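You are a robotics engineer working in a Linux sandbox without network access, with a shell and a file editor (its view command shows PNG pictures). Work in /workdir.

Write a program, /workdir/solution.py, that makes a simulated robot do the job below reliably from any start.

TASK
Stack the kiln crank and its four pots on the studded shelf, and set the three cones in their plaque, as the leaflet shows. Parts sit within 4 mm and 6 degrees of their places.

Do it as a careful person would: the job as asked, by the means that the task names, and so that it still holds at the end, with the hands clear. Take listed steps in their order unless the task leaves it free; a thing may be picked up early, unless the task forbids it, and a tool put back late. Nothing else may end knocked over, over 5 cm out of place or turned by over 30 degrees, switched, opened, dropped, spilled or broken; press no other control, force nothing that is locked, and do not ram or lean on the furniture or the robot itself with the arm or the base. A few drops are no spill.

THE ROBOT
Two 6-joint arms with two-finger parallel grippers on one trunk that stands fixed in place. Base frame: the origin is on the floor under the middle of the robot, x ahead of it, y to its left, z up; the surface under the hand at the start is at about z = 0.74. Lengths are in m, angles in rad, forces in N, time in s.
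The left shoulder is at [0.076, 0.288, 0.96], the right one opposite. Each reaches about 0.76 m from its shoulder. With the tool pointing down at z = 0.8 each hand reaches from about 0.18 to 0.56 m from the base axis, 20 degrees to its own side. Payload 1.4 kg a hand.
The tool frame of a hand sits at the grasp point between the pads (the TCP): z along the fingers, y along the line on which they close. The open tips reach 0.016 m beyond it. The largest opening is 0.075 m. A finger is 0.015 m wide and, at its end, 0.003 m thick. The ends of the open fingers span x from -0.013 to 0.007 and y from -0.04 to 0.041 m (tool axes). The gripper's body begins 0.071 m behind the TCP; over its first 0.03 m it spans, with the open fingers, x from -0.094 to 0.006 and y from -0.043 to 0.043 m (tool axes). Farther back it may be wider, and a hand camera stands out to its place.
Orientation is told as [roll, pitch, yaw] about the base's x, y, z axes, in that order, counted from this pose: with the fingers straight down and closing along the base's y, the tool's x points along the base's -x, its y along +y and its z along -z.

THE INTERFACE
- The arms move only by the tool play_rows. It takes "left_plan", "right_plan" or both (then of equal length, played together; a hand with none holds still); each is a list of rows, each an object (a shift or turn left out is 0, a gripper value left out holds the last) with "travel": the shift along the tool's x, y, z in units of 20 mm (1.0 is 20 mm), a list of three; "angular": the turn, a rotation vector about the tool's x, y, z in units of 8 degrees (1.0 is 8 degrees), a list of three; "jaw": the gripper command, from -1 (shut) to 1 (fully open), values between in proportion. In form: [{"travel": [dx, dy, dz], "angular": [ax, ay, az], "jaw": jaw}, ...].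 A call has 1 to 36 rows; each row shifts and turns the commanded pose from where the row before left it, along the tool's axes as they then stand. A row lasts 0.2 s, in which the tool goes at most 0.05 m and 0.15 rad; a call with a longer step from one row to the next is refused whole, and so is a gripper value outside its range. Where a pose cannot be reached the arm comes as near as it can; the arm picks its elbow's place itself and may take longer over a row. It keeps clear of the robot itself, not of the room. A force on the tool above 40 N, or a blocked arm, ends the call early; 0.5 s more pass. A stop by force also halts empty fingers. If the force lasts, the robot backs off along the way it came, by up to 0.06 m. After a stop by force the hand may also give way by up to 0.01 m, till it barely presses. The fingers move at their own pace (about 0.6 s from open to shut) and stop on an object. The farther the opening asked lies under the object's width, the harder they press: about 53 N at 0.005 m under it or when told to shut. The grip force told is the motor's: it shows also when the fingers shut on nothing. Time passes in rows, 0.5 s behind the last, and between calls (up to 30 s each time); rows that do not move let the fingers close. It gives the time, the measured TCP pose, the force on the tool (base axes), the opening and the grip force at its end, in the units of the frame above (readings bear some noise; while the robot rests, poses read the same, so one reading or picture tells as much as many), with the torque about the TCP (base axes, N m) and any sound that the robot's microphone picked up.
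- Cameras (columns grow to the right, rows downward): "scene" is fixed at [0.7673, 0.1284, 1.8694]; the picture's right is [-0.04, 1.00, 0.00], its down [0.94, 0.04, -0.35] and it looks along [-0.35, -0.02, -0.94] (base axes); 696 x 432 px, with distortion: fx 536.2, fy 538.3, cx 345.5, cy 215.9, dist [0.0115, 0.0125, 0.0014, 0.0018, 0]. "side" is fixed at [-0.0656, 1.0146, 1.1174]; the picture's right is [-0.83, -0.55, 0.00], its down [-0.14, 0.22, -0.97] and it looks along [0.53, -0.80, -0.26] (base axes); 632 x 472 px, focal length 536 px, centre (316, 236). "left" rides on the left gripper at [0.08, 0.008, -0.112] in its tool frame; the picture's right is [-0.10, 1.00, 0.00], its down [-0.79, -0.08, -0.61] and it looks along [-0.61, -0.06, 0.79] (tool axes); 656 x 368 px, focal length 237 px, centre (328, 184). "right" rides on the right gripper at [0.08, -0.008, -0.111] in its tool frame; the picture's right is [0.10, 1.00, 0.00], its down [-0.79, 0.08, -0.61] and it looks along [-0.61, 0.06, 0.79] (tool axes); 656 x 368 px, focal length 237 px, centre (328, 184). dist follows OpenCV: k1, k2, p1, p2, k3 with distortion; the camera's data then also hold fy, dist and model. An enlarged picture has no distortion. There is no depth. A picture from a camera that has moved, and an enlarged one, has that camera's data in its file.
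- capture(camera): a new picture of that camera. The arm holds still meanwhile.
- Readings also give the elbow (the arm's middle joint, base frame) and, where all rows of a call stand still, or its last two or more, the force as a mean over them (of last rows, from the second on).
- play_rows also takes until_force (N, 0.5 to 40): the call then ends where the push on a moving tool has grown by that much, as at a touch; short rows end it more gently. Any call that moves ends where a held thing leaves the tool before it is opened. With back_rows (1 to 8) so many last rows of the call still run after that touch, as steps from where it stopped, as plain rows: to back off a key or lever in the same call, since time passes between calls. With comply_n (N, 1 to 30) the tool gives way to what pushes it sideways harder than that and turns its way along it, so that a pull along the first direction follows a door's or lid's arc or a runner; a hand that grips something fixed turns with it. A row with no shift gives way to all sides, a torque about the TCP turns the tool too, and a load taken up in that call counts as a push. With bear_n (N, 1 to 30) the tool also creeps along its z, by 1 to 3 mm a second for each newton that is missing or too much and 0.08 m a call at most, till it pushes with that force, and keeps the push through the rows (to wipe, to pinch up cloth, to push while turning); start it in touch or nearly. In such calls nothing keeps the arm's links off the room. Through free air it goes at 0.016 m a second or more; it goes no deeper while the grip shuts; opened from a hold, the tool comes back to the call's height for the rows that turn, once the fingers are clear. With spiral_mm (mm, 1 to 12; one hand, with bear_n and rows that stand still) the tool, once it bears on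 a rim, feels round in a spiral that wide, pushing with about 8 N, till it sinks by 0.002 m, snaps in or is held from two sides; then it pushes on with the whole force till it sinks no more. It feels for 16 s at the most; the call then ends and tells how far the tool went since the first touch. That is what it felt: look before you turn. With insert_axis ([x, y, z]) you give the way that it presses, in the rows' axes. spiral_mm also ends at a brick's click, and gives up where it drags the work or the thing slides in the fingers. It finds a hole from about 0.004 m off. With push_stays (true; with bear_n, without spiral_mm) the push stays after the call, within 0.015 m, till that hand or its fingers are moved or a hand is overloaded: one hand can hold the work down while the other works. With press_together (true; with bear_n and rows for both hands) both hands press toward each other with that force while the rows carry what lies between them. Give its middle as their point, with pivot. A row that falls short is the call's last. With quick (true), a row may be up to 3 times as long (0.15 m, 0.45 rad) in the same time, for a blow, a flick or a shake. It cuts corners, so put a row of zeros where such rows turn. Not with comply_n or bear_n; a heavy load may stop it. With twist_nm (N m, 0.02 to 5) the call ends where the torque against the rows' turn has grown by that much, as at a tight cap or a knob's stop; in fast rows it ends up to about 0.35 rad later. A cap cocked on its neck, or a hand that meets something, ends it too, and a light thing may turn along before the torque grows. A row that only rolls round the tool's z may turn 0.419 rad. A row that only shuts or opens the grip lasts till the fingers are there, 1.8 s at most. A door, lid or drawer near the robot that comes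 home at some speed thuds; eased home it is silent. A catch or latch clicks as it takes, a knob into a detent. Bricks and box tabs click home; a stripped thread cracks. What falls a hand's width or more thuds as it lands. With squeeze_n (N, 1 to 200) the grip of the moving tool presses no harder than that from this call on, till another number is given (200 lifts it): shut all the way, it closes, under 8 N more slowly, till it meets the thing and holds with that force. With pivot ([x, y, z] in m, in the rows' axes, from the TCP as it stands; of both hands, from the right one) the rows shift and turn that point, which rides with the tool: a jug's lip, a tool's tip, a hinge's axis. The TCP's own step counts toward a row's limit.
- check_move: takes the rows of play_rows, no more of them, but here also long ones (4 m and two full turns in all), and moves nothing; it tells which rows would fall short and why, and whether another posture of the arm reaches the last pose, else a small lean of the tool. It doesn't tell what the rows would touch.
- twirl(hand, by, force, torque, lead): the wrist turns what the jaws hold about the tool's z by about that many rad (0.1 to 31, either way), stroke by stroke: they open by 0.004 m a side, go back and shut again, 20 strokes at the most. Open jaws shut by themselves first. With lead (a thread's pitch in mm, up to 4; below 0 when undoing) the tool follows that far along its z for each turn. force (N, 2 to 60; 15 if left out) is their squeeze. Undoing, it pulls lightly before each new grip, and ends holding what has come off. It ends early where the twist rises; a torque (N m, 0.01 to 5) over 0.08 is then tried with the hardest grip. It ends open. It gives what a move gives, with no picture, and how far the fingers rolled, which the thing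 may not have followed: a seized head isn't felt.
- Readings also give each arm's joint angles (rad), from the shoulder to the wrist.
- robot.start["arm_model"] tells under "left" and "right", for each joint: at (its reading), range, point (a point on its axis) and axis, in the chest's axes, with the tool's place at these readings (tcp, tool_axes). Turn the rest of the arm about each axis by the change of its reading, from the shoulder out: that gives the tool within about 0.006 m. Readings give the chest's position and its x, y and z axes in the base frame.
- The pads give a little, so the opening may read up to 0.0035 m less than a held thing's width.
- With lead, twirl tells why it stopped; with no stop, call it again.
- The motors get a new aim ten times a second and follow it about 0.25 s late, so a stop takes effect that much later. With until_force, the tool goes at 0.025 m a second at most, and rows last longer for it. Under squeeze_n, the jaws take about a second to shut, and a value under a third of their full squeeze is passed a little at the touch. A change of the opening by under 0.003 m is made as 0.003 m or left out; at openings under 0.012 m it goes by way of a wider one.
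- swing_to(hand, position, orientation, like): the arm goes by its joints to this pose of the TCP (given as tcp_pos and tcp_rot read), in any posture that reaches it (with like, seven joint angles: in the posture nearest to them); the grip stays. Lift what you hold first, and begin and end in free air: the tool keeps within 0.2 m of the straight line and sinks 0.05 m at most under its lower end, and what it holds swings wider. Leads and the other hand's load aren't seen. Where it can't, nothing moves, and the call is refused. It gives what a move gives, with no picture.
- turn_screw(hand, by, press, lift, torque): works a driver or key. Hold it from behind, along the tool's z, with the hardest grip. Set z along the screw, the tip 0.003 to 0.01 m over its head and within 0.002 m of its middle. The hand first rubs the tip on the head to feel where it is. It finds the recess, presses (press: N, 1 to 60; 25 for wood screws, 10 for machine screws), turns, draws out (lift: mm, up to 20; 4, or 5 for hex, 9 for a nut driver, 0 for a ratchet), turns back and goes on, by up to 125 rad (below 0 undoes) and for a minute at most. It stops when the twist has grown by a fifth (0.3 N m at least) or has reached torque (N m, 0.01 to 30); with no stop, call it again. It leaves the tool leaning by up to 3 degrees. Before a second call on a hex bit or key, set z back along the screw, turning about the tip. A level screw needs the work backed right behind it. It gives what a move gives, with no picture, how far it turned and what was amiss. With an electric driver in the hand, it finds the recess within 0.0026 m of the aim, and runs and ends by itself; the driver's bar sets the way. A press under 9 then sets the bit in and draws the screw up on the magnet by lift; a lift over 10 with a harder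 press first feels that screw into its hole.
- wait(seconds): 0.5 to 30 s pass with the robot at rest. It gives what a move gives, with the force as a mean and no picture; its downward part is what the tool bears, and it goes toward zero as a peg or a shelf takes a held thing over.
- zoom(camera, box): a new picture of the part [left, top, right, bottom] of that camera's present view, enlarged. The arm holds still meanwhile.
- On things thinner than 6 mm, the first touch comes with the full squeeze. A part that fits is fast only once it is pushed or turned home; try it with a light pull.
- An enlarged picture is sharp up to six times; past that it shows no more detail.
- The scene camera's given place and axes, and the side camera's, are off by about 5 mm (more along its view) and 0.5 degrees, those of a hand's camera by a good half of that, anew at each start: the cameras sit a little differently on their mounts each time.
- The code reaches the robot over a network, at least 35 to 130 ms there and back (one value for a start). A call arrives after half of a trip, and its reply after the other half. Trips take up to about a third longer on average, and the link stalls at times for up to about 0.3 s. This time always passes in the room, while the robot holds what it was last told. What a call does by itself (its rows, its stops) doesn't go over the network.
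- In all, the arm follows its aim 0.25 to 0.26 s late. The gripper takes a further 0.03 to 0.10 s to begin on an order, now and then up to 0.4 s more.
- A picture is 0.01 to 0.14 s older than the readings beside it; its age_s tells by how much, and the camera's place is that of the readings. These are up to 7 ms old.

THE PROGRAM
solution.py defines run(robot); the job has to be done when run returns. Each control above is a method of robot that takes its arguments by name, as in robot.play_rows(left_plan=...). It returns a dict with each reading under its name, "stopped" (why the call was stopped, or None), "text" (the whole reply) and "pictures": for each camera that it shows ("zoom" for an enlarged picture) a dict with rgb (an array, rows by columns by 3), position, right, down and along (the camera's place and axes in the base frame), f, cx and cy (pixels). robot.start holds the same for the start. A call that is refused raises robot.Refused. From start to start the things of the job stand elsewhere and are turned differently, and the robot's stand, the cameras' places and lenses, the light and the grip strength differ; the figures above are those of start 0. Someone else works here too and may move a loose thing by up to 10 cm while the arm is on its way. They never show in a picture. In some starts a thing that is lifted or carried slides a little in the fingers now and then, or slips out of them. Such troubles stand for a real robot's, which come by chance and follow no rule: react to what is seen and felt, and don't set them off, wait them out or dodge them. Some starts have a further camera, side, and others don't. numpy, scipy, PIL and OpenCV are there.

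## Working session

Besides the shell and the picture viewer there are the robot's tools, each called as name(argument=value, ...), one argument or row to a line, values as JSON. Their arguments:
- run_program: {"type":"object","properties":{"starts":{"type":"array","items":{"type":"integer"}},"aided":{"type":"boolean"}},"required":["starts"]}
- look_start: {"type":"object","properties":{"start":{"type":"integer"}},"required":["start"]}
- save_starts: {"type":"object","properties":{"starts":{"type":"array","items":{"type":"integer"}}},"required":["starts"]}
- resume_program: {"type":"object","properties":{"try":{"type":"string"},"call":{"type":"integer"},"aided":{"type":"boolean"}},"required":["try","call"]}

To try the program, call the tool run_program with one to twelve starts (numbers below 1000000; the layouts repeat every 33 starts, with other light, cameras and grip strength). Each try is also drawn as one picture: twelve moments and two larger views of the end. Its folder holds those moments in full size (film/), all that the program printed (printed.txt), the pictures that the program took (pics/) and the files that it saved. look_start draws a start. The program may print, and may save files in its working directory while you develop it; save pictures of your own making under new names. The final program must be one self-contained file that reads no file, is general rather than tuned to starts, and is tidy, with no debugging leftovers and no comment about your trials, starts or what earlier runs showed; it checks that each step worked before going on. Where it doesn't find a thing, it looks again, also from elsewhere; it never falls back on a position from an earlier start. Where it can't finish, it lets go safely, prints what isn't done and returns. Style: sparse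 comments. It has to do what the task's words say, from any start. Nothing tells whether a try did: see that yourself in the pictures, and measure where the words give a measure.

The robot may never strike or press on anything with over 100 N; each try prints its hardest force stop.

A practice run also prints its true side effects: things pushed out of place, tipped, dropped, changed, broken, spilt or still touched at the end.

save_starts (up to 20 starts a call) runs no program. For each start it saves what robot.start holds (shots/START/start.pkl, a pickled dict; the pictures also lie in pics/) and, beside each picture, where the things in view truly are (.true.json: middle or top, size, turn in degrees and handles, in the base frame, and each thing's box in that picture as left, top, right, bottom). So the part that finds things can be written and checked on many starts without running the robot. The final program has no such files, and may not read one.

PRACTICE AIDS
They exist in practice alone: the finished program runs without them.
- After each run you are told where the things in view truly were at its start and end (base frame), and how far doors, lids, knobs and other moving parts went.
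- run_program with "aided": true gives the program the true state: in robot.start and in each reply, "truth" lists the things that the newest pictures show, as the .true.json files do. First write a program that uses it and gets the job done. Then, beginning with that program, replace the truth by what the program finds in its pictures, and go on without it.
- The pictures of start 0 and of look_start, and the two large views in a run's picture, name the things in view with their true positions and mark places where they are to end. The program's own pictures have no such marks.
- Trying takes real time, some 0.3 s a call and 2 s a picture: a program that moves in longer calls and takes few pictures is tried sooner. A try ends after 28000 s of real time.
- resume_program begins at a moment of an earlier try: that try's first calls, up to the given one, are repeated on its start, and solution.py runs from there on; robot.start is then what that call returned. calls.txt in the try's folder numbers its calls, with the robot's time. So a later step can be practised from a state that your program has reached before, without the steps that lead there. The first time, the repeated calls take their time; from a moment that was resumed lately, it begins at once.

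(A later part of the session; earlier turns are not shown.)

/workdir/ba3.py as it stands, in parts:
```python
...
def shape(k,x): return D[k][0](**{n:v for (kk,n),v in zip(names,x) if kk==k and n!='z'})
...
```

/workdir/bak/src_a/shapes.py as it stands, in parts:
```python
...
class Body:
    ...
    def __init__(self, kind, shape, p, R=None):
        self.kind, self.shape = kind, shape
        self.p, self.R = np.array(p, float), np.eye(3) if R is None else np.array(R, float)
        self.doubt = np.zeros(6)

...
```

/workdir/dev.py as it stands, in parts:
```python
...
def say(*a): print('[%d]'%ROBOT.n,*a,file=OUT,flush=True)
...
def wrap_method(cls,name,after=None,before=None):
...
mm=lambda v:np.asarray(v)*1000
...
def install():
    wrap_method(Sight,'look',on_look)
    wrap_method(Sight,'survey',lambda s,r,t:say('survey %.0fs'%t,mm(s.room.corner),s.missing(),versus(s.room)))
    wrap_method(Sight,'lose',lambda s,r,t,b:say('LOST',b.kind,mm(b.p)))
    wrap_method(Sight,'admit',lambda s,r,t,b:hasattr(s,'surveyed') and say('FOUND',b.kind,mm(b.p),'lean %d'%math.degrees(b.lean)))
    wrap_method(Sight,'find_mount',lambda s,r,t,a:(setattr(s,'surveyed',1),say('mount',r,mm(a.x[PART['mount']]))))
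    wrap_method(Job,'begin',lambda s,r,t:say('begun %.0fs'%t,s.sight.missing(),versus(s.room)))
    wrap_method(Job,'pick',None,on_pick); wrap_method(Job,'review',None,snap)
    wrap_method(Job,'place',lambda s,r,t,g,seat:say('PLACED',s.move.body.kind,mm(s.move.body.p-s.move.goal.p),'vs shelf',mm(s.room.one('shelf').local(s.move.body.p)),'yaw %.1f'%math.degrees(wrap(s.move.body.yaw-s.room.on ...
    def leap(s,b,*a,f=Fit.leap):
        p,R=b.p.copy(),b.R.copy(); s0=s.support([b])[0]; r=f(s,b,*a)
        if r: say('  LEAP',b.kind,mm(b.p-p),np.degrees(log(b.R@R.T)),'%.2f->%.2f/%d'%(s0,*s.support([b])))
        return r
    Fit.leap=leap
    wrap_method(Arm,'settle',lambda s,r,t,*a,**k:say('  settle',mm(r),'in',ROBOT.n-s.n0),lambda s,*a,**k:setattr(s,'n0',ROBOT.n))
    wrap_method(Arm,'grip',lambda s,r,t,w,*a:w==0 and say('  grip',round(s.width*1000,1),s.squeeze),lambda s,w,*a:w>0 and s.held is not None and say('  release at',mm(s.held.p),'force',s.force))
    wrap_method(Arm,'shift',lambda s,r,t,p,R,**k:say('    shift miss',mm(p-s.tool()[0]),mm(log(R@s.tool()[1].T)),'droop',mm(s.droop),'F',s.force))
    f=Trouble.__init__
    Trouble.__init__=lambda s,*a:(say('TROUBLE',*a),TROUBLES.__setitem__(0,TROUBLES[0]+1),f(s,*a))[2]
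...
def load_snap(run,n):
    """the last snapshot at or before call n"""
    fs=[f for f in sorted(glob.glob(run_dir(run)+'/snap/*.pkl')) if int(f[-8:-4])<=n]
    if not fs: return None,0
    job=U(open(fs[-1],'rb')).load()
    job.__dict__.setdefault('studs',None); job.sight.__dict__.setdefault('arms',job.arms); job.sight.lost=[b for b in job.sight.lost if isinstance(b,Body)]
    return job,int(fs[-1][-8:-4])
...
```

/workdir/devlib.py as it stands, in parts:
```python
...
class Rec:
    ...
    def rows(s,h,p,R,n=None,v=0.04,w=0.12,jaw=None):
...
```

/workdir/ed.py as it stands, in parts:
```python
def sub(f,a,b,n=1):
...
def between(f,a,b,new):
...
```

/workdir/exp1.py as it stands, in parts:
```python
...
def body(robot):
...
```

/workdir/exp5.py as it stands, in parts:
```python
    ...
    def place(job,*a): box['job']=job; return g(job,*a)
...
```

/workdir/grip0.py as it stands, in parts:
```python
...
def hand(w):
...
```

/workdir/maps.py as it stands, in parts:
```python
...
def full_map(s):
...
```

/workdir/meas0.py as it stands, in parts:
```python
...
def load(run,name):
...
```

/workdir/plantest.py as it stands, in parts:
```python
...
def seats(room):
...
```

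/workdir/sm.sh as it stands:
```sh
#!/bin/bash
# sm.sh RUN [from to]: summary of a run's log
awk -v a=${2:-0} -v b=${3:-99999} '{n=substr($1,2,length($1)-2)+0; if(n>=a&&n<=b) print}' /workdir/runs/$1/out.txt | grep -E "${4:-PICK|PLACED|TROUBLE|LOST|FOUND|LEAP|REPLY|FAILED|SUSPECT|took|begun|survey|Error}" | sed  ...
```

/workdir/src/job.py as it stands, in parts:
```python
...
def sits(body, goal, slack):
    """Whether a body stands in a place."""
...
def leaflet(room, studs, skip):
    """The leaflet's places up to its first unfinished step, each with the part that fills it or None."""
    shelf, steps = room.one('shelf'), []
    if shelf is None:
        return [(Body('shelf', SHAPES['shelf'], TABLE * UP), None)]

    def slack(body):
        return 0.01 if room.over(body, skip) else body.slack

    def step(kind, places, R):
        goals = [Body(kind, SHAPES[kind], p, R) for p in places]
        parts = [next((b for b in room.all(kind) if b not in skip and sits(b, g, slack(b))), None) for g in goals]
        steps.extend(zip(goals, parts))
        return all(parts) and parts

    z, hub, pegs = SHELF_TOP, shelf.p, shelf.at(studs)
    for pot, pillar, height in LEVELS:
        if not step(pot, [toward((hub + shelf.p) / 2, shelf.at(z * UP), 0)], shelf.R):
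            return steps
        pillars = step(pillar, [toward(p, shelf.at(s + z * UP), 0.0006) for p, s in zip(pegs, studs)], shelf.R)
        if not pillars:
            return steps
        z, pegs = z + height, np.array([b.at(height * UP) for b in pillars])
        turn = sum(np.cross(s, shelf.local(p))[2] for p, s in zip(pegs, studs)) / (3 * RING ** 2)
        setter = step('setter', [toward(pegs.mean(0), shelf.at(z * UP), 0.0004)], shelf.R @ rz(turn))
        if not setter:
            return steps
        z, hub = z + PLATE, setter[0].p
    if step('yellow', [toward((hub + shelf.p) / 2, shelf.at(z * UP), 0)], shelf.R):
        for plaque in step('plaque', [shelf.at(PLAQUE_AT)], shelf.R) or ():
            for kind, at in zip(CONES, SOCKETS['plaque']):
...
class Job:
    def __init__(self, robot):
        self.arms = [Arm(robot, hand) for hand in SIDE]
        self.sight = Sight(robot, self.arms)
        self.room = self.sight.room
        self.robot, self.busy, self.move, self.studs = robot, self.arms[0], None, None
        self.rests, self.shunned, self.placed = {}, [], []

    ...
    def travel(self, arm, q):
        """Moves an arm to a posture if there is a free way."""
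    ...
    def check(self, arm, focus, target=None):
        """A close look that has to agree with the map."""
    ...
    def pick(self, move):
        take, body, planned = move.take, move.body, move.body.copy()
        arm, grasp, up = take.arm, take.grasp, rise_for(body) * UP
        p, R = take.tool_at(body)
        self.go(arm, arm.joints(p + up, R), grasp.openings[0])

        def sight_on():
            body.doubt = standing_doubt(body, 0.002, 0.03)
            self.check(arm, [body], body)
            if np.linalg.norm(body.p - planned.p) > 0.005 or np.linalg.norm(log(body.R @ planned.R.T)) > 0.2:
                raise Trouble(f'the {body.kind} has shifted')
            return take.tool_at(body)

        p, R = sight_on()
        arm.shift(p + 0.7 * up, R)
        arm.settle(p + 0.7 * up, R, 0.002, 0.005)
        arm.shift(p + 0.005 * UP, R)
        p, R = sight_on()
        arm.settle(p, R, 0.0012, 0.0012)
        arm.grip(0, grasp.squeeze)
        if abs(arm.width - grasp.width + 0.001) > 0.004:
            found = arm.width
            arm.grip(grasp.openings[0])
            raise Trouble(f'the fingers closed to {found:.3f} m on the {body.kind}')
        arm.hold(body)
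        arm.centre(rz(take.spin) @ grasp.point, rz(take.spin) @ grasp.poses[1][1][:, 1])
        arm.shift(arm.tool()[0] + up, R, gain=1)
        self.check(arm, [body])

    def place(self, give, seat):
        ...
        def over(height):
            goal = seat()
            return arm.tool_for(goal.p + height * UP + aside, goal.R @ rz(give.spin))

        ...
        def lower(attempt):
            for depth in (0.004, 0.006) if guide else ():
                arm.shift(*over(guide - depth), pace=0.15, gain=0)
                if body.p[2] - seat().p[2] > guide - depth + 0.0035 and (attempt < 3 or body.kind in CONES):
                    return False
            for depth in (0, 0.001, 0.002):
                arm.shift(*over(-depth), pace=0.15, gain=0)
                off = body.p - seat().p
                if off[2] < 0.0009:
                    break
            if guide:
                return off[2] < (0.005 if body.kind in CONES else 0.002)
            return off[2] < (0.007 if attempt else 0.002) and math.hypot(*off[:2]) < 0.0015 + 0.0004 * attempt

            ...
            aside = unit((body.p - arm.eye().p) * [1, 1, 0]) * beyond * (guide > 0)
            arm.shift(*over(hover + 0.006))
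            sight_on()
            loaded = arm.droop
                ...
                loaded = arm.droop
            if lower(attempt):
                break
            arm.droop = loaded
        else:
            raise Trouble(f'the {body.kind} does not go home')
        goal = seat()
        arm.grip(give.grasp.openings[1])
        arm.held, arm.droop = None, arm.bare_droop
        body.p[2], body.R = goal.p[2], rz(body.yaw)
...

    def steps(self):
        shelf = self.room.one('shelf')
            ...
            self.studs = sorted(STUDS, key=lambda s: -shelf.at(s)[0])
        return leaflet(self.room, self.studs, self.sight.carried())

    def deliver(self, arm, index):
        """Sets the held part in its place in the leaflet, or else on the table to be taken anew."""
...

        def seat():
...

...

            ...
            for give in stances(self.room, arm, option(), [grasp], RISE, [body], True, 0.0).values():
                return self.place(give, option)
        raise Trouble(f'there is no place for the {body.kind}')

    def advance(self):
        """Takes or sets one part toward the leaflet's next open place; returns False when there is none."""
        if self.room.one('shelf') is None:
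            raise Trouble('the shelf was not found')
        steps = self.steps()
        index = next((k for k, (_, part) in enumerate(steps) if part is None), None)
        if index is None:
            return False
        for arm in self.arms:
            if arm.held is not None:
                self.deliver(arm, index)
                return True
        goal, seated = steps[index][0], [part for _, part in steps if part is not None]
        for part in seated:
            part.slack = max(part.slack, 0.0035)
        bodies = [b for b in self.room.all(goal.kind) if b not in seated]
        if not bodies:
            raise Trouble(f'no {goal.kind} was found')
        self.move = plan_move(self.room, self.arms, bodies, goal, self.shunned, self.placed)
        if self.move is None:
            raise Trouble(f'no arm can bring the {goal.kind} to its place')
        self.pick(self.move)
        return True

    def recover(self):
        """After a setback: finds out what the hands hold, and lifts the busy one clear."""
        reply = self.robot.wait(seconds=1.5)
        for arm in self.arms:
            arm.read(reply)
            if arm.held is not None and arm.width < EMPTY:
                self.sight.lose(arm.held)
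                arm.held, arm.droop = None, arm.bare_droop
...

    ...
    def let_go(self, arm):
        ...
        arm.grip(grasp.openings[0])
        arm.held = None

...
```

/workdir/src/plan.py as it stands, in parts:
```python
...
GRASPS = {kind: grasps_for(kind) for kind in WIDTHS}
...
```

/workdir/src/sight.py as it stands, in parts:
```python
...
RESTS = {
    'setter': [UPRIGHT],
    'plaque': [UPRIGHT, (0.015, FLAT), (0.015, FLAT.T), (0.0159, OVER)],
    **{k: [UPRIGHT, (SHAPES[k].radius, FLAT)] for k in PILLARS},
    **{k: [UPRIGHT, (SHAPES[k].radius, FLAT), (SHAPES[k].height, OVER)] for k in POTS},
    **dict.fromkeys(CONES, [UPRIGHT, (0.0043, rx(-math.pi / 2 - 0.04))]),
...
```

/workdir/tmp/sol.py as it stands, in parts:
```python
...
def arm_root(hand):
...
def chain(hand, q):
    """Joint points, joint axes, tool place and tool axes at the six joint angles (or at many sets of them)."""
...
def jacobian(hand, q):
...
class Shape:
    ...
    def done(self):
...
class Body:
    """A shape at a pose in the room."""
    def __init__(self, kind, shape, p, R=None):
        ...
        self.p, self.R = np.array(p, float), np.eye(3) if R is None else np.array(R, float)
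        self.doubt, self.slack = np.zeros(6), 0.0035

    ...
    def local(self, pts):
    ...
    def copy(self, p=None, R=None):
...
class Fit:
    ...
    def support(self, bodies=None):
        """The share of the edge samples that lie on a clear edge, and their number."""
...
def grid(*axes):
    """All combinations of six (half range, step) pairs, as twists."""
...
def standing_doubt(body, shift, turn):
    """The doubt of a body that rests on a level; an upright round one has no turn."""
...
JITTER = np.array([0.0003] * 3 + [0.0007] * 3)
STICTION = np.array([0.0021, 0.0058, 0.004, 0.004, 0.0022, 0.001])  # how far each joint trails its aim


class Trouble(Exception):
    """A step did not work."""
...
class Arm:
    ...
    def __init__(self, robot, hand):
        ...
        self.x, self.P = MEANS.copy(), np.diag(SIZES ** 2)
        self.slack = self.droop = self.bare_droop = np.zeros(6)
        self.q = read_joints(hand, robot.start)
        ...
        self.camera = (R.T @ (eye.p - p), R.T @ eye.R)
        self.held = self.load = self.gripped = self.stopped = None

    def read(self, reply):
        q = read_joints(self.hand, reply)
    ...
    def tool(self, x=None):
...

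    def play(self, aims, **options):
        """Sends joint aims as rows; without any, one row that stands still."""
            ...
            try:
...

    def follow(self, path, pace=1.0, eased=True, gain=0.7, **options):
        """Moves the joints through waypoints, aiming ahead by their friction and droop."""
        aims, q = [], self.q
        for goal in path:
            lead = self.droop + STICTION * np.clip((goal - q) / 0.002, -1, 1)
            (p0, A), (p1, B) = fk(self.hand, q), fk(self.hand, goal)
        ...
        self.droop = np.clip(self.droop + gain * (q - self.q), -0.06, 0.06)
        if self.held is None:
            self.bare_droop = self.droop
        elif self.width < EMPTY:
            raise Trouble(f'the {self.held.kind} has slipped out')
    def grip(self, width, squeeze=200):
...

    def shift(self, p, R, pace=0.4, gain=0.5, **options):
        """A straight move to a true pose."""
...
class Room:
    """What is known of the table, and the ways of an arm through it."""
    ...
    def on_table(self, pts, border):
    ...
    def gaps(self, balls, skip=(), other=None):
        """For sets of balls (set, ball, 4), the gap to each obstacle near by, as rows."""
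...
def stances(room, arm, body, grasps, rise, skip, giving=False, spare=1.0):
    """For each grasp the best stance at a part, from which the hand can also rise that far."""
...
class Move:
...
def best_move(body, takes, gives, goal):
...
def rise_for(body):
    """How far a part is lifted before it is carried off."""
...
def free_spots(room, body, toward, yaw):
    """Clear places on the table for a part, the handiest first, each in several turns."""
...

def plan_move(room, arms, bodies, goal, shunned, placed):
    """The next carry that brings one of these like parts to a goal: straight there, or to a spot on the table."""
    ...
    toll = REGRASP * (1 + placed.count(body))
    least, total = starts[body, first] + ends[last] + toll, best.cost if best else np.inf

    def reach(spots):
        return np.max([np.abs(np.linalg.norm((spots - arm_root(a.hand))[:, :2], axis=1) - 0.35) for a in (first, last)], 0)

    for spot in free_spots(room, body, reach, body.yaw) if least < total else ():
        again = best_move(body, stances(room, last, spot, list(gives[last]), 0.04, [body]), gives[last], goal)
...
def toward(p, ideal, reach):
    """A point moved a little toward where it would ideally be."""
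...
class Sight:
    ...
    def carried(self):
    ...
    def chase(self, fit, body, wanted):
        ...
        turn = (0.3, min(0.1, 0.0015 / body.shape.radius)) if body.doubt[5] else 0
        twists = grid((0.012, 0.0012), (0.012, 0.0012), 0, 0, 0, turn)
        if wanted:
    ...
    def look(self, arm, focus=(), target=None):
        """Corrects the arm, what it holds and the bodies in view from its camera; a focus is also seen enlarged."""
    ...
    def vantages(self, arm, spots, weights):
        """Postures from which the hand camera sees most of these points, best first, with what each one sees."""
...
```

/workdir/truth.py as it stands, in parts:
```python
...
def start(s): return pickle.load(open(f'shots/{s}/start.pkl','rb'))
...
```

```bash
cd /workdir && ./sm.sh 018_start19 186 300 | head -40; ./sm.sh 015_start1 515 610 | head -20; ./sm.sh 018_start7 180 200 "."; ./sm.sh 018_start8 455 472 "."; python moves.py 018_start19 200 300 pink
```

```text
[190] PLACED setter [0.2 -0.1 0. ] vs shelf [-0.9 0.3 86. ] yaw 0.4 t=436
[190] PICK pink right [610.4 -197.4 740. ] -> [503. -27.5 740. ] tilt 35 pt [0. 0. 17.] cost 0.0+0.0
[207] REPLY stopped in row 12 (right hand): the held thing left the tool; the commanded pose is now the measured one ['stopped in row 12 (right hand):the held thing left 
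[207] TROUBLE the right arm was stopped: stopped in row 12 (right hand): the held thing left the tool; the commanded pose is now the measured one
[208] LOST pink [553.1 -83.8 807. ]
[220] FOUND pink [583.1 -154.7 768.1] lean 90
[223] PICK pink right [582.9 -154.9 768.1] -> [378. -190. 740.] tilt 40 pt [0. 0. 17.] cost 1.2+0.7
[254] PLACED pink [1. -1.1 0. ] vs shelf [198.9 319. 0. ] yaw -0.0 t=576
[254] PICK pink left [379. -191.1 740. ] -> [580.5 127.5 838. ] tilt 41 pt [0. 0. 17.] cost 0.0+1.4
[287] PLACED pink [1. 0.2 0. ] vs shelf [-1.1 0.8 98. ] yaw -0.0 t=635
[287] PICK short left [380.9 180.3 740. ] -> [643.3 164.4 838. ] tilt 46 pt [0. 0. 26.] cost 0.0+0.2
[543] PLACED yellow [0.5 0.4 0. ] vs shelf [-1.1 1.5 202. ] yaw 0.0 t=1417
[543] PICK plaque left [323.7 123.2 740. ] -> [407. 91.4 756. ] tilt 30 pt [0. 0. 9.] cost 0.6+5.9
[545] REPLY stopped in row 4 (left hand): the held thing left the tool; the commanded pose is now the measured one ['stopped in row 4 (left hand):the held thing left the 
[545] TROUBLE the left arm was stopped: stopped in row 4 (left hand): the held thing left the tool; the commanded pose is now the measured one
[547] PICK plaque left [323.7 123.2 740. ] -> [407. 91.4 756. ] tilt 30 pt [-14. 0. 9.] cost 2.1+6.5
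[581] PLACED plaque [0.7 -1. 0. ] vs shelf [1.7 -101.4 16. ] yaw 0.0 t=1528
[581] PICK red right [358.9 -165.7 745.1] -> [411. 118.3 761.1] tilt 41 pt [0. -1.5 42. ] cost 0.1+0.1
[597] look r [-0.1 0.3 -0. -0.1 -0.3 -0.5] 0.89/2229 red [-0.1 0.3 0. 7.1 1.3 6. ] 0.96/173 SUSPECT [('yellow', '0.26/34')] 12s
[598] look r [0. 0.1 0.1 0.3 0.1 0. ] 0.88/1685 red [0. 0.3 0.1 6.5 -0.2 2.4] 0.99/41 SUSPECT [('yellow', '0.30/33')] 10s
[598] LOST yellow [511. 88. 942.]
[598] FOUND yellow [517.4 83.1 942. ] lean 0
[184] look l [0.5 -0. -0.2 -1.8 2.2 -0.2] 0.97/973 setter [-0. -0.9 0. 0. 0. -0.3] 0.97/546 6s
[185] shift miss [2. 0.1 1.7] [7.4 -8.6 -0.3] F [0.5 0.4 0.1]
[186] shift miss [-0.9 -0.8 0.1] [-1.8 4.6 2.4] F [0.4 0.7 -1.4]
[186] settle [-0.9 -0.8 0.1] in 1
[187] shift miss [-0.8 -0.1 0.2] [3. 0.3 1.2] F [-0.4 0.7 0.4]
[189] look l [0.2 0.1 -0.1 -0.9 1. 0.1] 0.96/860 setter [0.1 0.2 0. 0. 0. 0.9] 0.96/497 3s
[190] shift miss [-0.4 -0. 0.4] [-4.4 -1.9 0.2] F [0.4 0.6 0.2]
[190] settle [-0.4 -0. 0.4] in 1
[191] grip 21.5 42.9
[192] shift miss [2.4 2.4 2.9] [10.9 -14.6 0.3] F [0.2 0.3 -2.4]
[194] look l [0. -0.5 0.2 -0.2 0.6 -0.4] 0.93/823 setter [0.4 0.2 -0.2 5. -1.2 -1.3] 0.88/406 3s
[195] REPLY stopped in row 6 (left hand): the held thing left the tool; the commanded pose is now the measured one ['stopped in row 6 (left hand):the held thing left the 
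[195] TROUBLE the left arm was stopped: stopped in row 6 (left hand): the held thing left the tool; the commanded pose is now the measured one
[196] LOST setter [411.4 452.2 806.7]
[197] shift miss [-0.3 0.9 -2. ] [-0.7 2. -0.2] F [0.5 0.2 -1.1]
[198] look l [-0.2 0.2 0.3 0. 0.1 -0.2] 0.95/373 1s
[198] FOUND setter [389.8 488.9 740. ] lean 0
[198] PICK setter left [389.8 488.9 740. ] -> [463.2 110.8 826. ] tilt 0 pt [0. 44. 6.] cost 0.5+0.1
[456] look l [0.1 0.2 -0.1 -2.4 -0.7 -0. ] 0.93/753 setter [-0.6 -0.7 0. 0. 0. 1.4] 0.93/753 2s
[457] shift miss [1.5 1.6 3.1] [0.9 -6.5 -0.4] F [2.4 0.7 0. ]
[458] shift miss [0.6 0.8 -0.2] [2.7 -7. 1.1] F [2.5 1.6 -1.6]
[458] settle [0.6 0.8 -0.2] in 1
[459] shift miss [1.5 -0.1 0.9] [-1.8 -2.1 1. ] F [0.5 -0.4 1. ]
[461] look l [0. -0. 0.1 -0.9 -0. -0. ] 0.94/542 setter [-0.1 0.3 0. 0. 0. 1.1] 0.94/542 3s
[462] shift miss [-1. -0.2 -2.2] [-3.3 8.7 2.2] F [0. 0.3 0.7]
[463] shift miss [1.4 0.5 -0.8] [-0.2 -5. -2.7] F [-2.4 -1.1 0.7]
[464] shift miss [-0.3 -0.4 0.6] [-2.9 0.7 -2.7] F [0.5 0.4 0.2]
[464] settle [-0.3 -0.4 0.6] in 3
[465] grip 21.5 41.1
[466] shift miss [5. 3.1 4. ] [14.1 -19.1 2.8] F [0.8 -0.3 -2.6]
[468] look l [0. 0. 0. 0. 0. 0.] 0.84/503 setter [0.1 0.5 0.5 9.5 2.1 1.5] 0.84/503 2s
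[469] REPLY stopped in row 17 (left hand): the held thing left the tool; the commanded pose is now the measured one ['stopped in row 17 (left hand):the held thing left th
[469] TROUBLE the left arm was stopped: stopped in row 17 (left hand): the held thing left the tool; the commanded pose is now the measured one
[470] LOST setter [482.6 490.8 834.7]
[471] shift miss [1.8 0.6 -3.6] [3. -3.5 1.8] F [-4.7 -1.7 -1.9]
[472] look l [0. 0. 0. 0. 0. 0.] 0.00/0 1s
[472] FOUND setter [451.4 471.8 740. ] lean 0
[472] PICK setter left [451.4 471.8 740. ] -> [495.9 142.7 930. ] tilt 35 pt [0. 44. 6.] cost 0.5+0.0
205 pink [609.0, -196.0, 791.0] yaw 95.0 nearest old ([613.0, -196.0, 755.0], 'last seen', 200)
210 pink [580.0, -168.0, 767.0] yaw 145.0 nearest old ([613.0, -196.0, 755.0], 'last seen', 200)
236 pink [580.0, -168.0, 803.0] yaw 145.0 nearest old ([580.0, -168.0, 767.0], 'last seen', 231)
240 pink [379.0, -192.0, 785.0] yaw 169.0 nearest old ([580.0, -168.0, 767.0], 'last seen', 231)
243 pink [381.0, -189.0, 765.0] yaw 169.0 nearest old ([379.0, -192.0, 785.0], 'last seen', 241)
253 pink [382.0, -190.0, 755.0] yaw 169.0 nearest old ([381.0, -189.0, 765.0], 'last seen', 244)
274 pink [380.0, -186.0, 791.0] yaw 169.0 nearest old ([379.0, -192.0, 785.0], 'last seen', 241)
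277 pink [584.0, 128.0, 887.0] yaw -154.0 nearest old ([580.0, -168.0, 803.0], 'last seen', 237)
280 pink [584.0, 128.0, 861.0] yaw -154.0 nearest old ([584.0, 128.0, 887.0], 'last seen', 278)
286 pink [584.0, 128.0, 853.0] yaw -154.0 nearest old ([584.0, 128.0, 861.0], 'last seen', 281)
```

```bash
cd /workdir && cat > sagfit3.py <<'E'
import dev; from dev import *
np.set_printoptions(precision=2)
M=pickle.load(open('tmp/sag2.pkl','rb'))
MASS={'blue':.083,'pink':.065,'yellow':.055,'tall':.06,'short':.033,'setter':.17,'plaque':.06,None:0}
# free-air pairs of moves; movement against command, for reversals and for continuations
P=[(a,b) for a,b in zip(M,M[1:]) if (a['run'],a['h'])==(b['run'],b['h']) and b['i']-a['i']<4 and a['k']==b['k'] and b['rows']<=3 and b['k'] is None]
for j in range(6):
    ca=np.array([(a['aim']-a['prev'])[j] for a,b in P])*1000; cb=np.array([(b['aim']-b['aim0'])[j] for a,b in P])*1000; mv=np.array([(b['q']-a['q'])[j] for a,b in P])*1000
    out=''
    for name,m in(('same',ca*cb>0),('rev',ca*cb<0)):
        out+=' '+name
        for lo,hi in((0,2),(2,5),(5,9),(9,15),(15,40),(40,200)):
            k=m&(abs(cb)>lo)&(abs(cb)<=hi)&(abs(ca)>3); x=((cb-mv)*np.sign(cb))[k]
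            out+=' %4.1f±%.1f'%(np.median(x),1.48*np.median(abs(x-np.median(x)))) if k.sum()>8 else '    -    '
    print(j,out)
E
python sagfit3.py
```

```text
0  same -0.7±2.0  0.0±1.8 -0.5±1.7  0.7±3.3  0.4±1.4  1.2±2.5 rev  0.8±1.0  0.9±1.3    -        -        -        -    
1  same -2.1±2.2 -0.7±2.7  0.8±3.2 -0.3±3.3 -0.7±2.8  0.5±3.0 rev  1.9±0.9  3.0±1.5  5.8±1.0 10.3±1.8    -      9.1±3.1
2  same -0.8±3.4 -1.6±3.9 -1.1±4.7 -0.7±5.2 -1.2±4.7  1.3±5.4 rev  0.7±3.5 -0.3±4.3  1.7±3.9  1.7±5.6  0.3±8.5    -    
3  same -0.4±2.5 -2.5±6.7 -0.6±7.7  0.9±7.9 -0.0±5.1  0.3±6.0 rev -2.6±4.3  1.1±8.9  1.7±6.7  1.9±4.5    -      8.4±6.8
4  same -0.2±2.1 -3.0±2.7    -        -        -        -     rev  1.1±1.3  2.4±2.3  2.0±2.6    -        -        -    
5  same -0.7±2.4 -0.3±3.0 -1.1±2.6 -1.2±3.1    -        -     rev  0.8±1.1  2.0±3.1    -        -        -        -    
```

```bash
cd /workdir && cat > sagfit4.py <<'E'
import dev; from dev import *
from scipy.optimize import minimize
np.set_printoptions(precision=2)
M=pickle.load(open('tmp/sag2.pkl','rb'))
MASS={'blue':.083,'pink':.065,'yellow':.055,'tall':.06,'short':.033,'setter':.17,'plaque':.06}
seqs={}
for d in M: seqs.setdefault((d['run'],d['h']),[]).append(d)
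seqs=list(seqs.values()); N=max(map(len,seqs)); K=len(seqs)
def pack(f,shape):
    A=np.zeros((N,K)+shape)
    for k,s in enumerate(seqs):
        for i,d in enumerate(s): A[i,k]=f(d,s[i+1] if i+1<len(s) else d)
    return np.nan_to_num(A)
aim,prev,q,q0,tw=(pack(lambda d,n:d[k],(6,)) for k in('aim','prev','q','q0','tw'))
tl=pack(lambda d,n:d['tl']*MASS.get(d['k'],0.005),(6,)); Jc=pack(lambda d,n:jacobian(d['h'],d['q'])[:3],(3,6))
def free(d,n): return not(d['k'] and (n['k'] is None or n['i']-d['i']==1 and False))
ok=pack(lambda d,n:1,())>0; rows=pack(lambda d,n:d['rows'],()); loaded=pack(lambda d,n:d['k'] is not None,())>0
slow=pack(lambda d,n:d['k'] is not None and n['k'] is None,())>0
contact=slow.copy(); contact[:-1]|=slow[1:]; contact[:-2]|=slow[2:]
def sim(s,gain,c,sw=np.zeros(6),gfar=0.7):
    droop=np.zeros((K,6)); E=np.zeros((N,K,3)); 
    for i in range(N):
        base=droop-c*tl[i]+sw*tw[i]; x=q0[i]
        for a in(prev[i],aim[i]): x=np.clip(x,a-base-s,a-base+s)
        r=np.clip(x-q[i],-.03,.03); E[i]=(Jc[i]@r[...,None])[...,0]
        droop+=np.where(rows[i]>4,gfar,gain)[:,None]*r*(~contact[i])[:,None]
    return E*1000
def rep(name,E):
    n=np.linalg.norm(E,axis=2); first=loaded&~np.roll(loaded,1,0)
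    print(name,*['%s %.2f/%.2f'%(t,np.median(n[m]),np.percentile(n[m],90)) for t,m in(('small',ok&(rows<=2)&~contact),('mid',ok&(rows>2)&(rows<=5)&~contact&~first),('lift',ok&first),('far',ok&(rows>5)))])
C=1/np.array([80,80,80,10,10,10.])
rep('now',sim(STICTION,0.5,0*C)); rep('load',sim(STICTION,0.5,C))
def cost(x):
    n=np.linalg.norm(sim(np.abs(x[:6])/1000,x[6],C*np.r_[1,x[7:10],x[9],x[9]],np.r_[0,x[10:13],0,0]/1000,x[13]),axis=2); m=ok&~contact&(rows<=5); return np.log(1+(n[m]/2)**2).mean()
x=np.r_[STICTION*1000,0.5,1,1,1,0,0,0,0.7]; r=minimize(cost,x,method='Powell',options=dict(maxfev=900,xtol=0.02,ftol=0.001)); x=r.x; print(x)
rep('fit',sim(np.abs(x[:6])/1000,x[6],C*np.r_[1,x[7:10],x[9],x[9]],np.r_[0,x[10:13],0,0]/1000,x[13]))
E
time python sagfit4.py
```

```text
now small 1.59/3.27 mid 1.71/4.51 lift 3.41/8.28 far 2.55/5.66
load small 1.56/3.23 mid 1.48/2.89 lift 1.70/2.89 far 2.32/4.97
[ 1.02  5.92  1.93  1.48  1.59  2.75  0.43  0.99  0.85  1.   -0.04  1.51  2.31  0.73]
fit small 1.33/2.69 mid 1.34/2.71 lift 1.44/2.53 far 2.37/5.27
real	0m10.854s
user	0m10.829s
sys	0m0.157s
```

```bash
cd /workdir && cp -r src bak/ctx8 && cat ed.py && cat > t.py <<'E'
from ed import *
sub('arm','''STICTION = np.array([0.0021, 0.0058, 0.004, 0.004, 0.0022, 0.001])  # how far each joint trails its aim
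''','''STICTION = np.array([0.0013, 0.0058, 0.0025, 0.002, 0.0017, 0.0015])  # how far each joint trails its aim
STIFFNESS = np.array([80.0, 80, 90, 10, 10, 10])
MASSES = {'setter': 0.17, 'blue': 0.083, 'pink': 0.065, 'green': 0.065, 'yellow': 0.055, 'plaque': 0.06, 'tall': 0.06,
          'short': 0.033}
''')
sub('arm','self.slack = self.droop = self.bare_droop = np.zeros(6)','self.slack = self.droop = np.zeros(6)')
sub('arm','''        self.held = self.load = self.gripped = self.stopped = None
''','''        self.held = self.load = self.gripped = self.stopped = None
        self.bearing = False
''')
sub('arm','''    def play(self, aims''','''    def burden(self, q):
        """How far the joints give under the weight that the hand bears."""
        if self.held is None or not self.bearing:
            return 0.0
        points, axes, p, R = chain(self.hand, q)
        middle = p + R @ (self.load[0] + self.load[1] @ self.held.shape.solids[0].middle)
        return MASSES.get(self.held.kind, 0) * (np.cross(middle - points, 9.81 * UP) * axes).sum(1) / STIFFNESS

    def play(self, aims''')
sub('arm','lead = self.droop + STICTION','lead = self.droop + self.burden(goal) + STICTION')
sub('arm','aiming ahead by their friction and droop','aiming ahead by their friction, load and droop')
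sub('arm','''        if self.held is None:
            self.bare_droop = self.droop
        elif self.width < EMPTY:''','''        if self.held is not None and self.width < EMPTY:''')
sub('arm','''    def shift(self, p, R, pace=0.4, gain=0.5''','''    def release(self, width):
        self.held = None
        self.grip(width)

    def shift(self, p, R, pace=0.4, gain=0.45''')
sub('shapes','self.doubt, self.slack = np.zeros(6), 0.0035','self.doubt = np.zeros(6)')

between('job','''    def slack(body):''','''    z, hub, pegs''','''    def step(kind, places, R):
        goals = [Body(kind, SHAPES[kind], p, R) for p in places]
        there = [(b, 0.01 if room.over(b, skip) else 0.006) for b in room.all(kind) if b not in skip]
        parts = [next((b for b, slack in there if sits(b, g, slack)), None) for g in goals]
        steps.extend(zip(goals, parts))
        return all(parts) and parts

''')
between('job','''        if not step(pot, [toward''','''        z, pegs = z + height''','''        potted = step(pot, [toward((hub + shelf.p) / 2, shelf.at(z * UP), 0)], shelf.R)
        pillars = step(pillar, [toward(p, shelf.at(s + z * UP), 0.0006) for p, s in zip(pegs, studs)], shelf.R)
        if not (potted and pillars):
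            return steps
''')
sub('job','"""The leaflet\'s places up to its first unfinished step,','"""The leaflet\'s places up to its first unfinished level,')
sub('job','self.rests, self.shunned, self.placed = {}, [], []','self.rests, self.shunned, self.placed, self.amiss = {}, [], [], set()')
sub('job','''        arm.shift(arm.tool()[0] + up, R, gain=1)
''','''        arm.bearing = True
        self.amiss.discard(body)
        arm.shift(arm.tool()[0] + up, R)
''')
between('job','''            for depth in (0, 0.001, 0.002):''','''            if guide:
                return off''','''            arm.shift(*over(0), pace=0.15, gain=0)
            if body.kind in PILLARS + CONES:
                for depth in (0.001, 0.002):
                    if body.p[2] - seat().p[2] > 0.0009:
                        arm.shift(*over(-depth), pace=0.15, gain=0)
            else:
                arm.bearing = False  # the hand would spring up if it let go of a weight
                arm.shift(*over(-0.002 if guide else -0.0007), pace=0.15, gain=0)
            off = body.p - seat().p
''')
sub('job','''            arm.droop = loaded
        else:''','''            arm.droop, arm.bearing = loaded, True
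        else:''')
between('job','''        goal = seat()
        arm.grip(give.grasp''','''    def steps(self)''','''        body.p[2], body.R = seat().p[2], rz(body.yaw)
        arm.release(give.grasp.openings[1])
        body.doubt = standing_doubt(body, 0.0015, 0.02)
        self.placed.append(body)
        p, R = arm.tool()
        arm.shift(p + RISE * UP, R)
        self.check(arm, [body], body)

''')
sub('job','return leaflet(self.room, self.studs, self.sight.carried())','''return leaflet(self.room, self.studs, [*self.sight.carried(), *self.amiss])

    def loose(self):
        """The placed parts that no peg or socket holds, each with whether it seems well within its tolerance."""
        found = {}
        for goal, part in self.steps():
            if part is not None and (part.kind in POTS or part.kind == 'plaque' and not self.room.over(part)):
                slack = 0.002 + 0.0004 * (self.placed.count(part) + min(len(self.room.over(part)), 3))
                found[part] = sits(part, goal, min(slack, 0.0036))
        return found

    def inspect(self, part):
        """Measures a placed part from close by; one that two looks find off its place is marked to be set anew."""
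        spots, against = part.at(PROBES[part.kind]), 0

        def lookouts():
            if np.linalg.norm(self.busy.tool()[0] - part.p) < 0.12:
                yield self.busy
            found = [(seen.mean(), arm, q) for arm in self.arms for q, seen in self.sight.vantages(arm, spots, np.ones(len(spots)))]
            for _, arm, q in sorted(found, key=lambda f: -f[0])[:12:3]:
                if self.travel(arm, q):
                    yield arm

        for arm in lookouts():
            part.doubt = standing_doubt(part, 0.002, 0.03)
            fit = self.sight.look(arm, [part], part)
            share, count = fit.support([part]) if fit else (0, 0)
            if count > 60:
                if share > 0.5 and self.loose().get(part):
                    return
                against += 1
                if against == 2:
                    return self.amiss.add(part)''')
between('job','''    def advance(self):''','''    def recover(self)''','''    def advance(self):
        """Takes or sets one part toward the leaflet's next open place; returns False when there is none."""
        room, shelf = self.room, self.room.one('shelf')
        if shelf is None:
            raise Trouble('the shelf was not found')
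        holder = next((arm for arm in self.arms if arm.held is not None), None)
        for part, good in self.loose().items() if holder is None else ():
            if not good or part in self.shaken:
                self.shaken.discard(part)
                self.inspect(part)
        steps = self.steps()
        index = next((k for k, (_, part) in enumerate(steps) if part is None), None)
        if index is None:
            return False
        if holder:
            self.deliver(holder, index)
            return True
        goal, seated = steps[index][0], [part for _, part in steps]
        strays = [b for b in room.over(shelf) if b not in seated and b.kind not in ('plaque', *CONES)]
        top = max(strays, key=lambda b: b.p[2], default=None)
        self.move = top and top.kind != goal.kind and plan_aside(room, self.arms, top, self.shunned) or None
        bodies = [b for b in room.all(goal.kind) if b not in seated]
        if not bodies and not self.move:
            raise Trouble(f'no {goal.kind} was found')
        self.move = self.move or plan_move(room, self.arms, bodies, goal, self.shunned, self.placed)
        if self.move is None:
            raise Trouble(f'no arm can bring the {goal.kind} to its place')
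        self.pick(self.move)
        return True

''')
sub('job','self.rests, self.shunned, self.placed, self.amiss = {}, [], [], set()','self.rests, self.shunned, self.placed, self.amiss, self.shaken = {}, [], [], set(), set()')
sub('job','''                return self.place(give, option)
''','''                if option is seat and body.kind in ('setter', 'yellow'):
                    self.shaken.update(self.loose())
                return self.place(give, option)
''')
sub('job','arm.held, arm.droop = None, arm.bare_droop','arm.held = None')
sub('job','''        arm.grip(grasp.openings[0])
        arm.held = None

    def finish''','''        arm.release(grasp.openings[0])

    def finish''')
sub('sight','''        twists = grid((0.012, 0.0012), (0.012, 0.0012), 0, 0, 0, turn)''','''        twists = grid(*[(0.026 if body.kind in POTS else 0.012, 0.0012)] * 2, 0, 0, 0, turn)''')
E
python t.py; grep -n "bare_droop\|\.slack" src/*.py
```

```text
def sub(f,a,b,n=1):
    p=f if f.endswith('.py') else f'src/{f}.py'; s=open(p).read(); assert s.count(a)>=1,(f,a); open(p,'w').write(s.replace(a,b) if n==0 else s.replace(a,b,n))
def between(f,a,b,new):
    p=f if f.endswith('.py') else f'src/{f}.py'; s=open(p).read(); i=s.index(a); j=s.index(b,i+1) if b else len(s); open(p,'w').write(s[:i]+new+s[j:])
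src/arm.py:68:        self.slack = self.droop = np.zeros(6)
src/arm.py:92:        self.slack = np.clip(self.slack - (q - self.q) / (MEANS[PART['lash']] + 0.0005), -1, 1)
src/arm.py:96:        d = x[PART['zero']] + x[PART['lash']] * self.slack
```

```bash
cd /workdir && cat > t.py <<'E'
from ed import *
sub('job','''                slack = 0.002 + 0.0004 * (self.placed.count(part) + min(len(self.room.over(part)), 3))
''','''                hemmed = (part not in self.placed[-1:]) + (len(self.room.over(part)) > 1)
                slack = 0.002 + 0.0004 * self.placed.count(part) + 0.0006 * hemmed
''')
sub('job','spots, against = part.at(PROBES[part.kind]), 0','spots, against = part.at(part.shape.corners * [1.1, 1.1, 0.95] + 0.002 * UP), 0')
sub('job','self.shaken.update(self.loose())',"self.shaken.update(b for b in self.loose() if body.kind == 'yellow' or not self.room.over(b, [body]))")
between('job','''        self.move = top and''','''        self.pick(self.move)''','''        bodies = [b for b in room.all(goal.kind) if b not in seated and not (b in self.amiss and room.over(b))]
        self.move = plan_aside(room, self.arms, top) if top and top not in bodies else None
        if self.move is None and bodies:
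            self.move = plan_move(room, self.arms, bodies, goal, self.shunned, self.placed)
        if self.move is None:
            self.placed, self.amiss = [*self.amiss, *self.placed], set()
            raise Trouble(f'no arm can bring a {goal.kind} part to its place')
''')
sub('plan','''def plan_move(''','''def awkward(spots, *arms):
    """How far spots lie from the arms' easiest reach."""
    return np.max([np.abs(np.linalg.norm((spots - arm_root(a.hand))[:, :2], axis=1) - 0.35) for a in arms], 0)


def plan_aside(room, arms, body):
    """A carry that takes a part out of the way, to a spot on the table."""
    best = None
    for arm in arms:
        takes = stances(room, arm, body, GRASPS[body.kind], rise_for(body), [body])
        for spot in free_spots(room, body, lambda spots: awkward(spots, arm), body.yaw) if takes else ():
            move = best_move(body, takes, stances(room, arm, spot, list(takes), 0.04, [body], True), spot)
            best = min(filter(None, (best, move)), key=lambda m: m.cost, default=None)
            if move and move.give.cost < 0.7:
                break
    return best


def plan_move(''')
sub('plan','''    def reach(spots):
        return np.max([np.abs(np.linalg.norm((spots - arm_root(a.hand))[:, :2], axis=1) - 0.35) for a in (first, last)], 0)

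    for spot in free_spots(room, body, reach, body.yaw) if''','''    for spot in free_spots(room, body, lambda spots: awkward(spots, first, last), body.yaw) if''')
sub('plan','''if best else np.inf

    for spot''','''if best else np.inf
    for spot''')
sub('dev.py',''',lambda s,w,*a:w>0 and s.held is not None and say('  release at',mm(s.held.p),'force',s.force))''',''')
    wrap_method(Arm,'release',lambda s,r,t,w:say('  jump',mm(s.tool()[0]-s.p0)),lambda s,w:(setattr(s,'p0',s.tool()[0]),say('  release at',mm(s.held.p),'force',s.force)))
    wrap_method(Job,'inspect',lambda s,r,t,b:say('INSPECTED',b.kind,'AMISS' if b in s.amiss else '',mm(s.room.one('shelf').local(b.p)),'in',ROBOT.n-s.n0),lambda s,b:setattr(s,'n0',ROBOT.n))''')
sub('dev.py',"job.__dict__.setdefault('studs',None);","job.__dict__.setdefault('studs',None); job.__dict__.setdefault('amiss',set()); job.__dict__.setdefault('shaken',set()); [a.__dict__.setdefault('bearing',False) for a in job.arms];")
E
python t.py; sed -i 's/PICK|PLACED|/PICK|PLACED|INSPECTED|/' sm.sh; cat plantest2.py
```

```text
exec(open('plantest.py').read().split('for s in map')[0])
for s in map(int,sys.argv[1:]):
    class Rb: start=start(s)
    arms=[Arm(Rb,'left'),Arm(Rb,'right')]; c,B=full_map(s); room=Room(c); room.bodies=B; done=[]; msg=''; n=0
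    for goal,rise in seats(room):
        for i in range(3):
            m=plan_move(room,arms,[b for b in room.all(goal.kind) if b not in done],goal,[],[])
            if m is None: msg+=' **'+goal.kind; break
            es=[]
            for st,b in((m.take,m.body),(m.give,m.goal)):
                p,R=st.tool_at(b); es.append(st.arm.rough_joints(p+np.array([0,0.035])[:,None]*UP,R)[:,2].min()-BEND)
            n+=1; m.body.p,m.body.R=m.goal.p,m.goal.R; g=m.take.grasp
            if min(es)<0.62: msg+=' %s%d%s%d%s:%.2f/%.2f'%(goal.kind[:2],len(done),m.take.arm.hand[0].upper(),round(math.degrees(math.acos(-g.poses[1][1][2,2]))),'p'*(g.width==0.0108),*es)
            if m.goal is goal: done.append(m.body); break
    print(s,n,msg,flush=True)
```

```bash
cd /workdir && cat plantest.py
```

```text
from maps import *
import time
def seats(room):
    sh=room.one('shelf'); z=0.016; out=[]
    for pot,pil in(('blue','tall'),('pink','short'),('green','short')):
        out.append((pot,sh.at([0,0,z]),0.03))
        for st in sorted(STUDS,key=lambda s:-np.linalg.norm(sh.at(s)-arm_root('left'))): out.append((pil,sh.at(st+z*UP),0.035))
        z+=0.07 if pil=='tall' else 0.04; out.append(('setter',sh.at([0,0,z]),0.032)); z+=0.012
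    out.append(('yellow',sh.at([0,0,z]),0.03)); out.append(('plaque',sh.at([0,-0.1025,0.016]),0.03))
    for k,x in(('red',-1),('teal',0),('purple',1)): out.append((k,sh.at([x*0.028,-0.1005,0.021]),0.035))
    return [(Body(k,SHAPES[k],p,sh.R),r) for k,p,r in out]
for s in map(int,sys.argv[1:]):
    class Rb: start=start(s)
    arms=[Arm(Rb,'left'),Arm(Rb,'right')]; c,B=full_map(s); room=Room(c); room.bodies=B; done=[]; msg=''; t=time.time(); n=0
    for goal,rise in seats(room):
        for i in range(3):
            m=plan_move(room,arms,[b for b in room.all(goal.kind) if b not in done],goal,[],[])
            if m is None:
                pickle.dump((s,goal.p,goal.R,[(b.kind,b.p,b.R,b in done) for b in B]),open('tmp/fail.pkl','wb'))
                b=[b for b in room.all(goal.kind) if b not in done][0]; msg+=' **%s(g%d)'%(goal.kind,sum(len(stances(room,a,goal,GRASPS[goal.kind],rise,[],True)) for a in arms)); b.p,b.R=goal.p,goal.R; done.append(b); break
            n+=1; m.body.p,m.body.R=m.goal.p,m.goal.R; g=m.take.grasp
            if m.cost>4 or m.goal is not goal: msg+=' %s%s%s%d%s:%.0f+%.0f'%(goal.kind[:2],'' if m.goal is goal else '>',m.take.arm.hand[0].upper(),round(math.degrees(math.acos(-g.poses[1][1][2,2]))),'p'*(g.width==0.0108),m.take.cost,m.give.cost)
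            if m.goal is goal: done.append(m.body); break
        else: msg+=' LOOP'+goal.kind
    print(s,n,'%.0fs'%(time.time()-t),msg,flush=True)
```

```bash
cd /workdir && cat > falltest.py <<'E'
# can fallen parts be brought to their places? falltest.py kinds n layouts...
exec(open('plantest.py').read().split('for s in map')[0])
from sight import RESTS
kinds=sys.argv[1].split(','); N=int(sys.argv[2]); stats={}
for s in map(int,sys.argv[3:]):
    class Rb: start=start(s)
    arms=[Arm(Rb,'left'),Arm(Rb,'right')]; c,B=full_map(s); room=Room(c); room.bodies=B; done=[]; rng=np.random.default_rng(s); seen=set()
    for goal,rise in seats(room):
        b=[b for b in room.all(goal.kind) if b not in done][0]; home=b.p.copy()
        if goal.kind in kinds and (goal.kind not in seen or goal.kind=='short' and len(done)==12):
            seen.add(goal.kind)
            for ri,(h,R) in list(enumerate(RESTS[goal.kind]))[(goal.kind not in CONES):]:
                for n in range(N):
                    for _ in range(200):
                        b.p=home+(goal.p-home)*rng.uniform(0,1)+rng.normal(0,0.05,3); b.p[2]=TABLE+h; b.R=rz(rng.uniform(0,6.28))@R
                        cover=b.shape.cover.copy(); cover[:,:3]=b.at(cover[:,:3])
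                        if room.on_table(cover,0.0).all() and room.gaps(cover[None],[b]).min()>0: break
                    else: continue
                    msg='%s %d at %s yaw %d:'%(goal.kind,ri,(b.p[:2]*1000).round(),math.degrees(math.atan2(b.R[1,2],b.R[0,2]))); ok=0; placed=[]
                    for i in range(4):
                        m=plan_move(room,arms,[b],goal,[],placed)
                        if m is None: msg+=' NONE(takes %s)'%[len(stances(room,a,b,GRASPS[b.kind],0.04,[b])) for a in arms]; break
                        g=m.take.grasp; msg+=' %s%d:%.0f+%.0f'%(m.take.arm.hand[0].upper(),round(math.degrees(math.acos(-g.poses[1][1][2,2]))),m.take.cost,m.give.cost)
                        b.p,b.R=m.goal.p.copy(),m.goal.R.copy(); placed.append(b)
                        if m.goal is goal: ok=1; break
                    stats.setdefault((goal.kind,ri),[]).append(ok)
                    if not ok or os.environ.get('V'): print(s,msg,flush=True)
        b.p,b.R=goal.p,goal.R; done.append(b)
for k,v in stats.items(): print(k,sum(v),len(v))
E
sed -i '1a import os' falltest.py; time python falltest.py tall,short,pink,blue 3 0 1 2 3 2>&1 | tail -70
```

```text
0 blue 2 at [ 655. -113.] yaw 33: NONE(takes [0, 0])
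0 tall 1 at [607. -41.] yaw -20: NONE(takes [0, 0])
0 tall 1 at [566. -95.] yaw -161: NONE(takes [0, 0])
0 tall 1 at [ 665. -115.] yaw -114: NONE(takes [0, 0])
0 pink 2 at [520. -52.] yaw 2: NONE(takes [0, 0])
0 pink 2 at [547.   2.] yaw -98: NONE(takes [0, 0])
0 pink 2 at [584. -52.] yaw 179: NONE(takes [0, 0])
0 short 1 at [406. -40.] yaw -28: NONE(takes [0, 0])
0 short 1 at [345.  56.] yaw 15: NONE(takes [0, 0])
0 short 1 at [384.  13.] yaw 5: NONE(takes [0, 0])
0 short 1 at [434.   1.] yaw 11: NONE(takes [0, 0])
0 short 1 at [374. 111.] yaw 61: NONE(takes [0, 0])
1 blue 1 at [539. -63.] yaw 19: NONE(takes [0, 0])
1 blue 1 at [ 452. -112.] yaw -147: NONE(takes [0, 0])
1 blue 2 at [ 554. -377.] yaw 23: NONE(takes [0, 0])
1 blue 2 at [ 403. -186.] yaw 170: NONE(takes [0, 0])
1 blue 2 at [ 520. -350.] yaw 74: NONE(takes [0, 0])
1 tall 1 at [ 478. -132.] yaw 23: NONE(takes [0, 0])
1 tall 1 at [535. -49.] yaw -94: NONE(takes [0, 0])
1 pink 1 at [ 395. -129.] yaw 112: NONE(takes [0, 0])
1 pink 1 at [541. -84.] yaw -62: NONE(takes [0, 0])
1 pink 1 at [ 514. -255.] yaw -32: NONE(takes [0, 0])
1 pink 2 at [ 527. -197.] yaw -20: NONE(takes [0, 0])
1 pink 2 at [ 496. -191.] yaw 5: NONE(takes [0, 0])
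1 pink 2 at [ 524. -232.] yaw 48: NONE(takes [0, 0])
1 short 1 at [ 311. -186.] yaw 76: NONE(takes [0, 0])
1 short 1 at [ 315. -195.] yaw -42: NONE(takes [0, 0])
1 short 1 at [ 481. -152.] yaw -116: NONE(takes [0, 0])
1 short 1 at [ 489. -176.] yaw 35: NONE(takes [0, 0])
1 short 1 at [601. -79.] yaw -102: NONE(takes [0, 0])
2 blue 1 at [ 614. -250.] yaw 98: NONE(takes [0, 0])
2 blue 1 at [ 645. -434.] yaw 18: NONE(takes [0, 0])
2 blue 1 at [ 626. -128.] yaw -153: NONE(takes [0, 0])
2 blue 2 at [ 606. -180.] yaw 127: NONE(takes [0, 0])
2 blue 2 at [ 653. -401.] yaw 165: NONE(takes [0, 0])
2 blue 2 at [659. -78.] yaw 62: NONE(takes [0, 0])
2 tall 1 at [ 638. -106.] yaw 26: NONE(takes [0, 0])
2 tall 1 at [589. -55.] yaw -71: NONE(takes [0, 0])
2 tall 1 at [632. -62.] yaw -170: NONE(takes [0, 0])
2 pink 1 at [ 612. -106.] yaw -9: NONE(takes [0, 0])
2 pink 1 at [ 502. -435.] yaw -43: NONE(takes [0, 0])
2 pink 1 at [ 580. -253.] yaw 11: NONE(takes [0, 0])
2 pink 2 at [ 641. -155.] yaw -160: NONE(takes [0, 0])
2 pink 2 at [ 572. -114.] yaw -133: NONE(takes [0, 0])
2 pink 2 at [ 605. -416.] yaw 95: NONE(takes [0, 0])
2 short 1 at [ 687. -194.] yaw -85: NONE(takes [0, 0])
2 short 1 at [ 704. -105.] yaw -139: NONE(takes [0, 0])
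2 short 1 at [ 631. -235.] yaw -19: NONE(takes [0, 0])
2 short 1 at [ 510. -170.] yaw 2: NONE(takes [0, 0])
2 short 1 at [546. -81.] yaw -151: NONE(takes [0, 0])
3 blue 1 at [ 476. -139.] yaw -49: NONE(takes [0, 0])
3 blue 1 at [ 598. -187.] yaw -11: NONE(takes [0, 0])
3 blue 1 at [458. -81.] yaw -70: NONE(takes [0, 0])
3 blue 2 at [ 577. -341.] yaw -102: NONE(takes [0, 0])
3 blue 2 at [630. -98.] yaw 150: NONE(takes [0, 0])
3 blue 2 at [ 600. -153.] yaw -44: NONE(takes [0, 0])
3 tall 1 at [598. 218.] yaw 82: NONE(takes [0, 0])
3 pink 2 at [557. -65.] yaw 94: NONE(takes [0, 0])
3 pink 2 at [489. -74.] yaw -111: NONE(takes [0, 0])
3 pink 2 at [501. -39.] yaw 172: NONE(takes [0, 0])
3 short 1 at [ 447. -147.] yaw -64: NONE(takes [0, 0])
3 short 1 at [571. -73.] yaw -45: NONE(takes [0, 0])
3 short 1 at [ 529. -160.] yaw -58: NONE(takes [0, 0])
3 short 1 at [538. -39.] yaw -168: NONE(takes [0, 0])
('blue', 1) 2 12
('blue', 2) 0 12
('tall', 1) 3 12
('pink', 1) 6 12
('pink', 2) 0 12
('short', 1) 5 24
real	0m5.507s
user	0m5.662s
sys	0m0.201s
```

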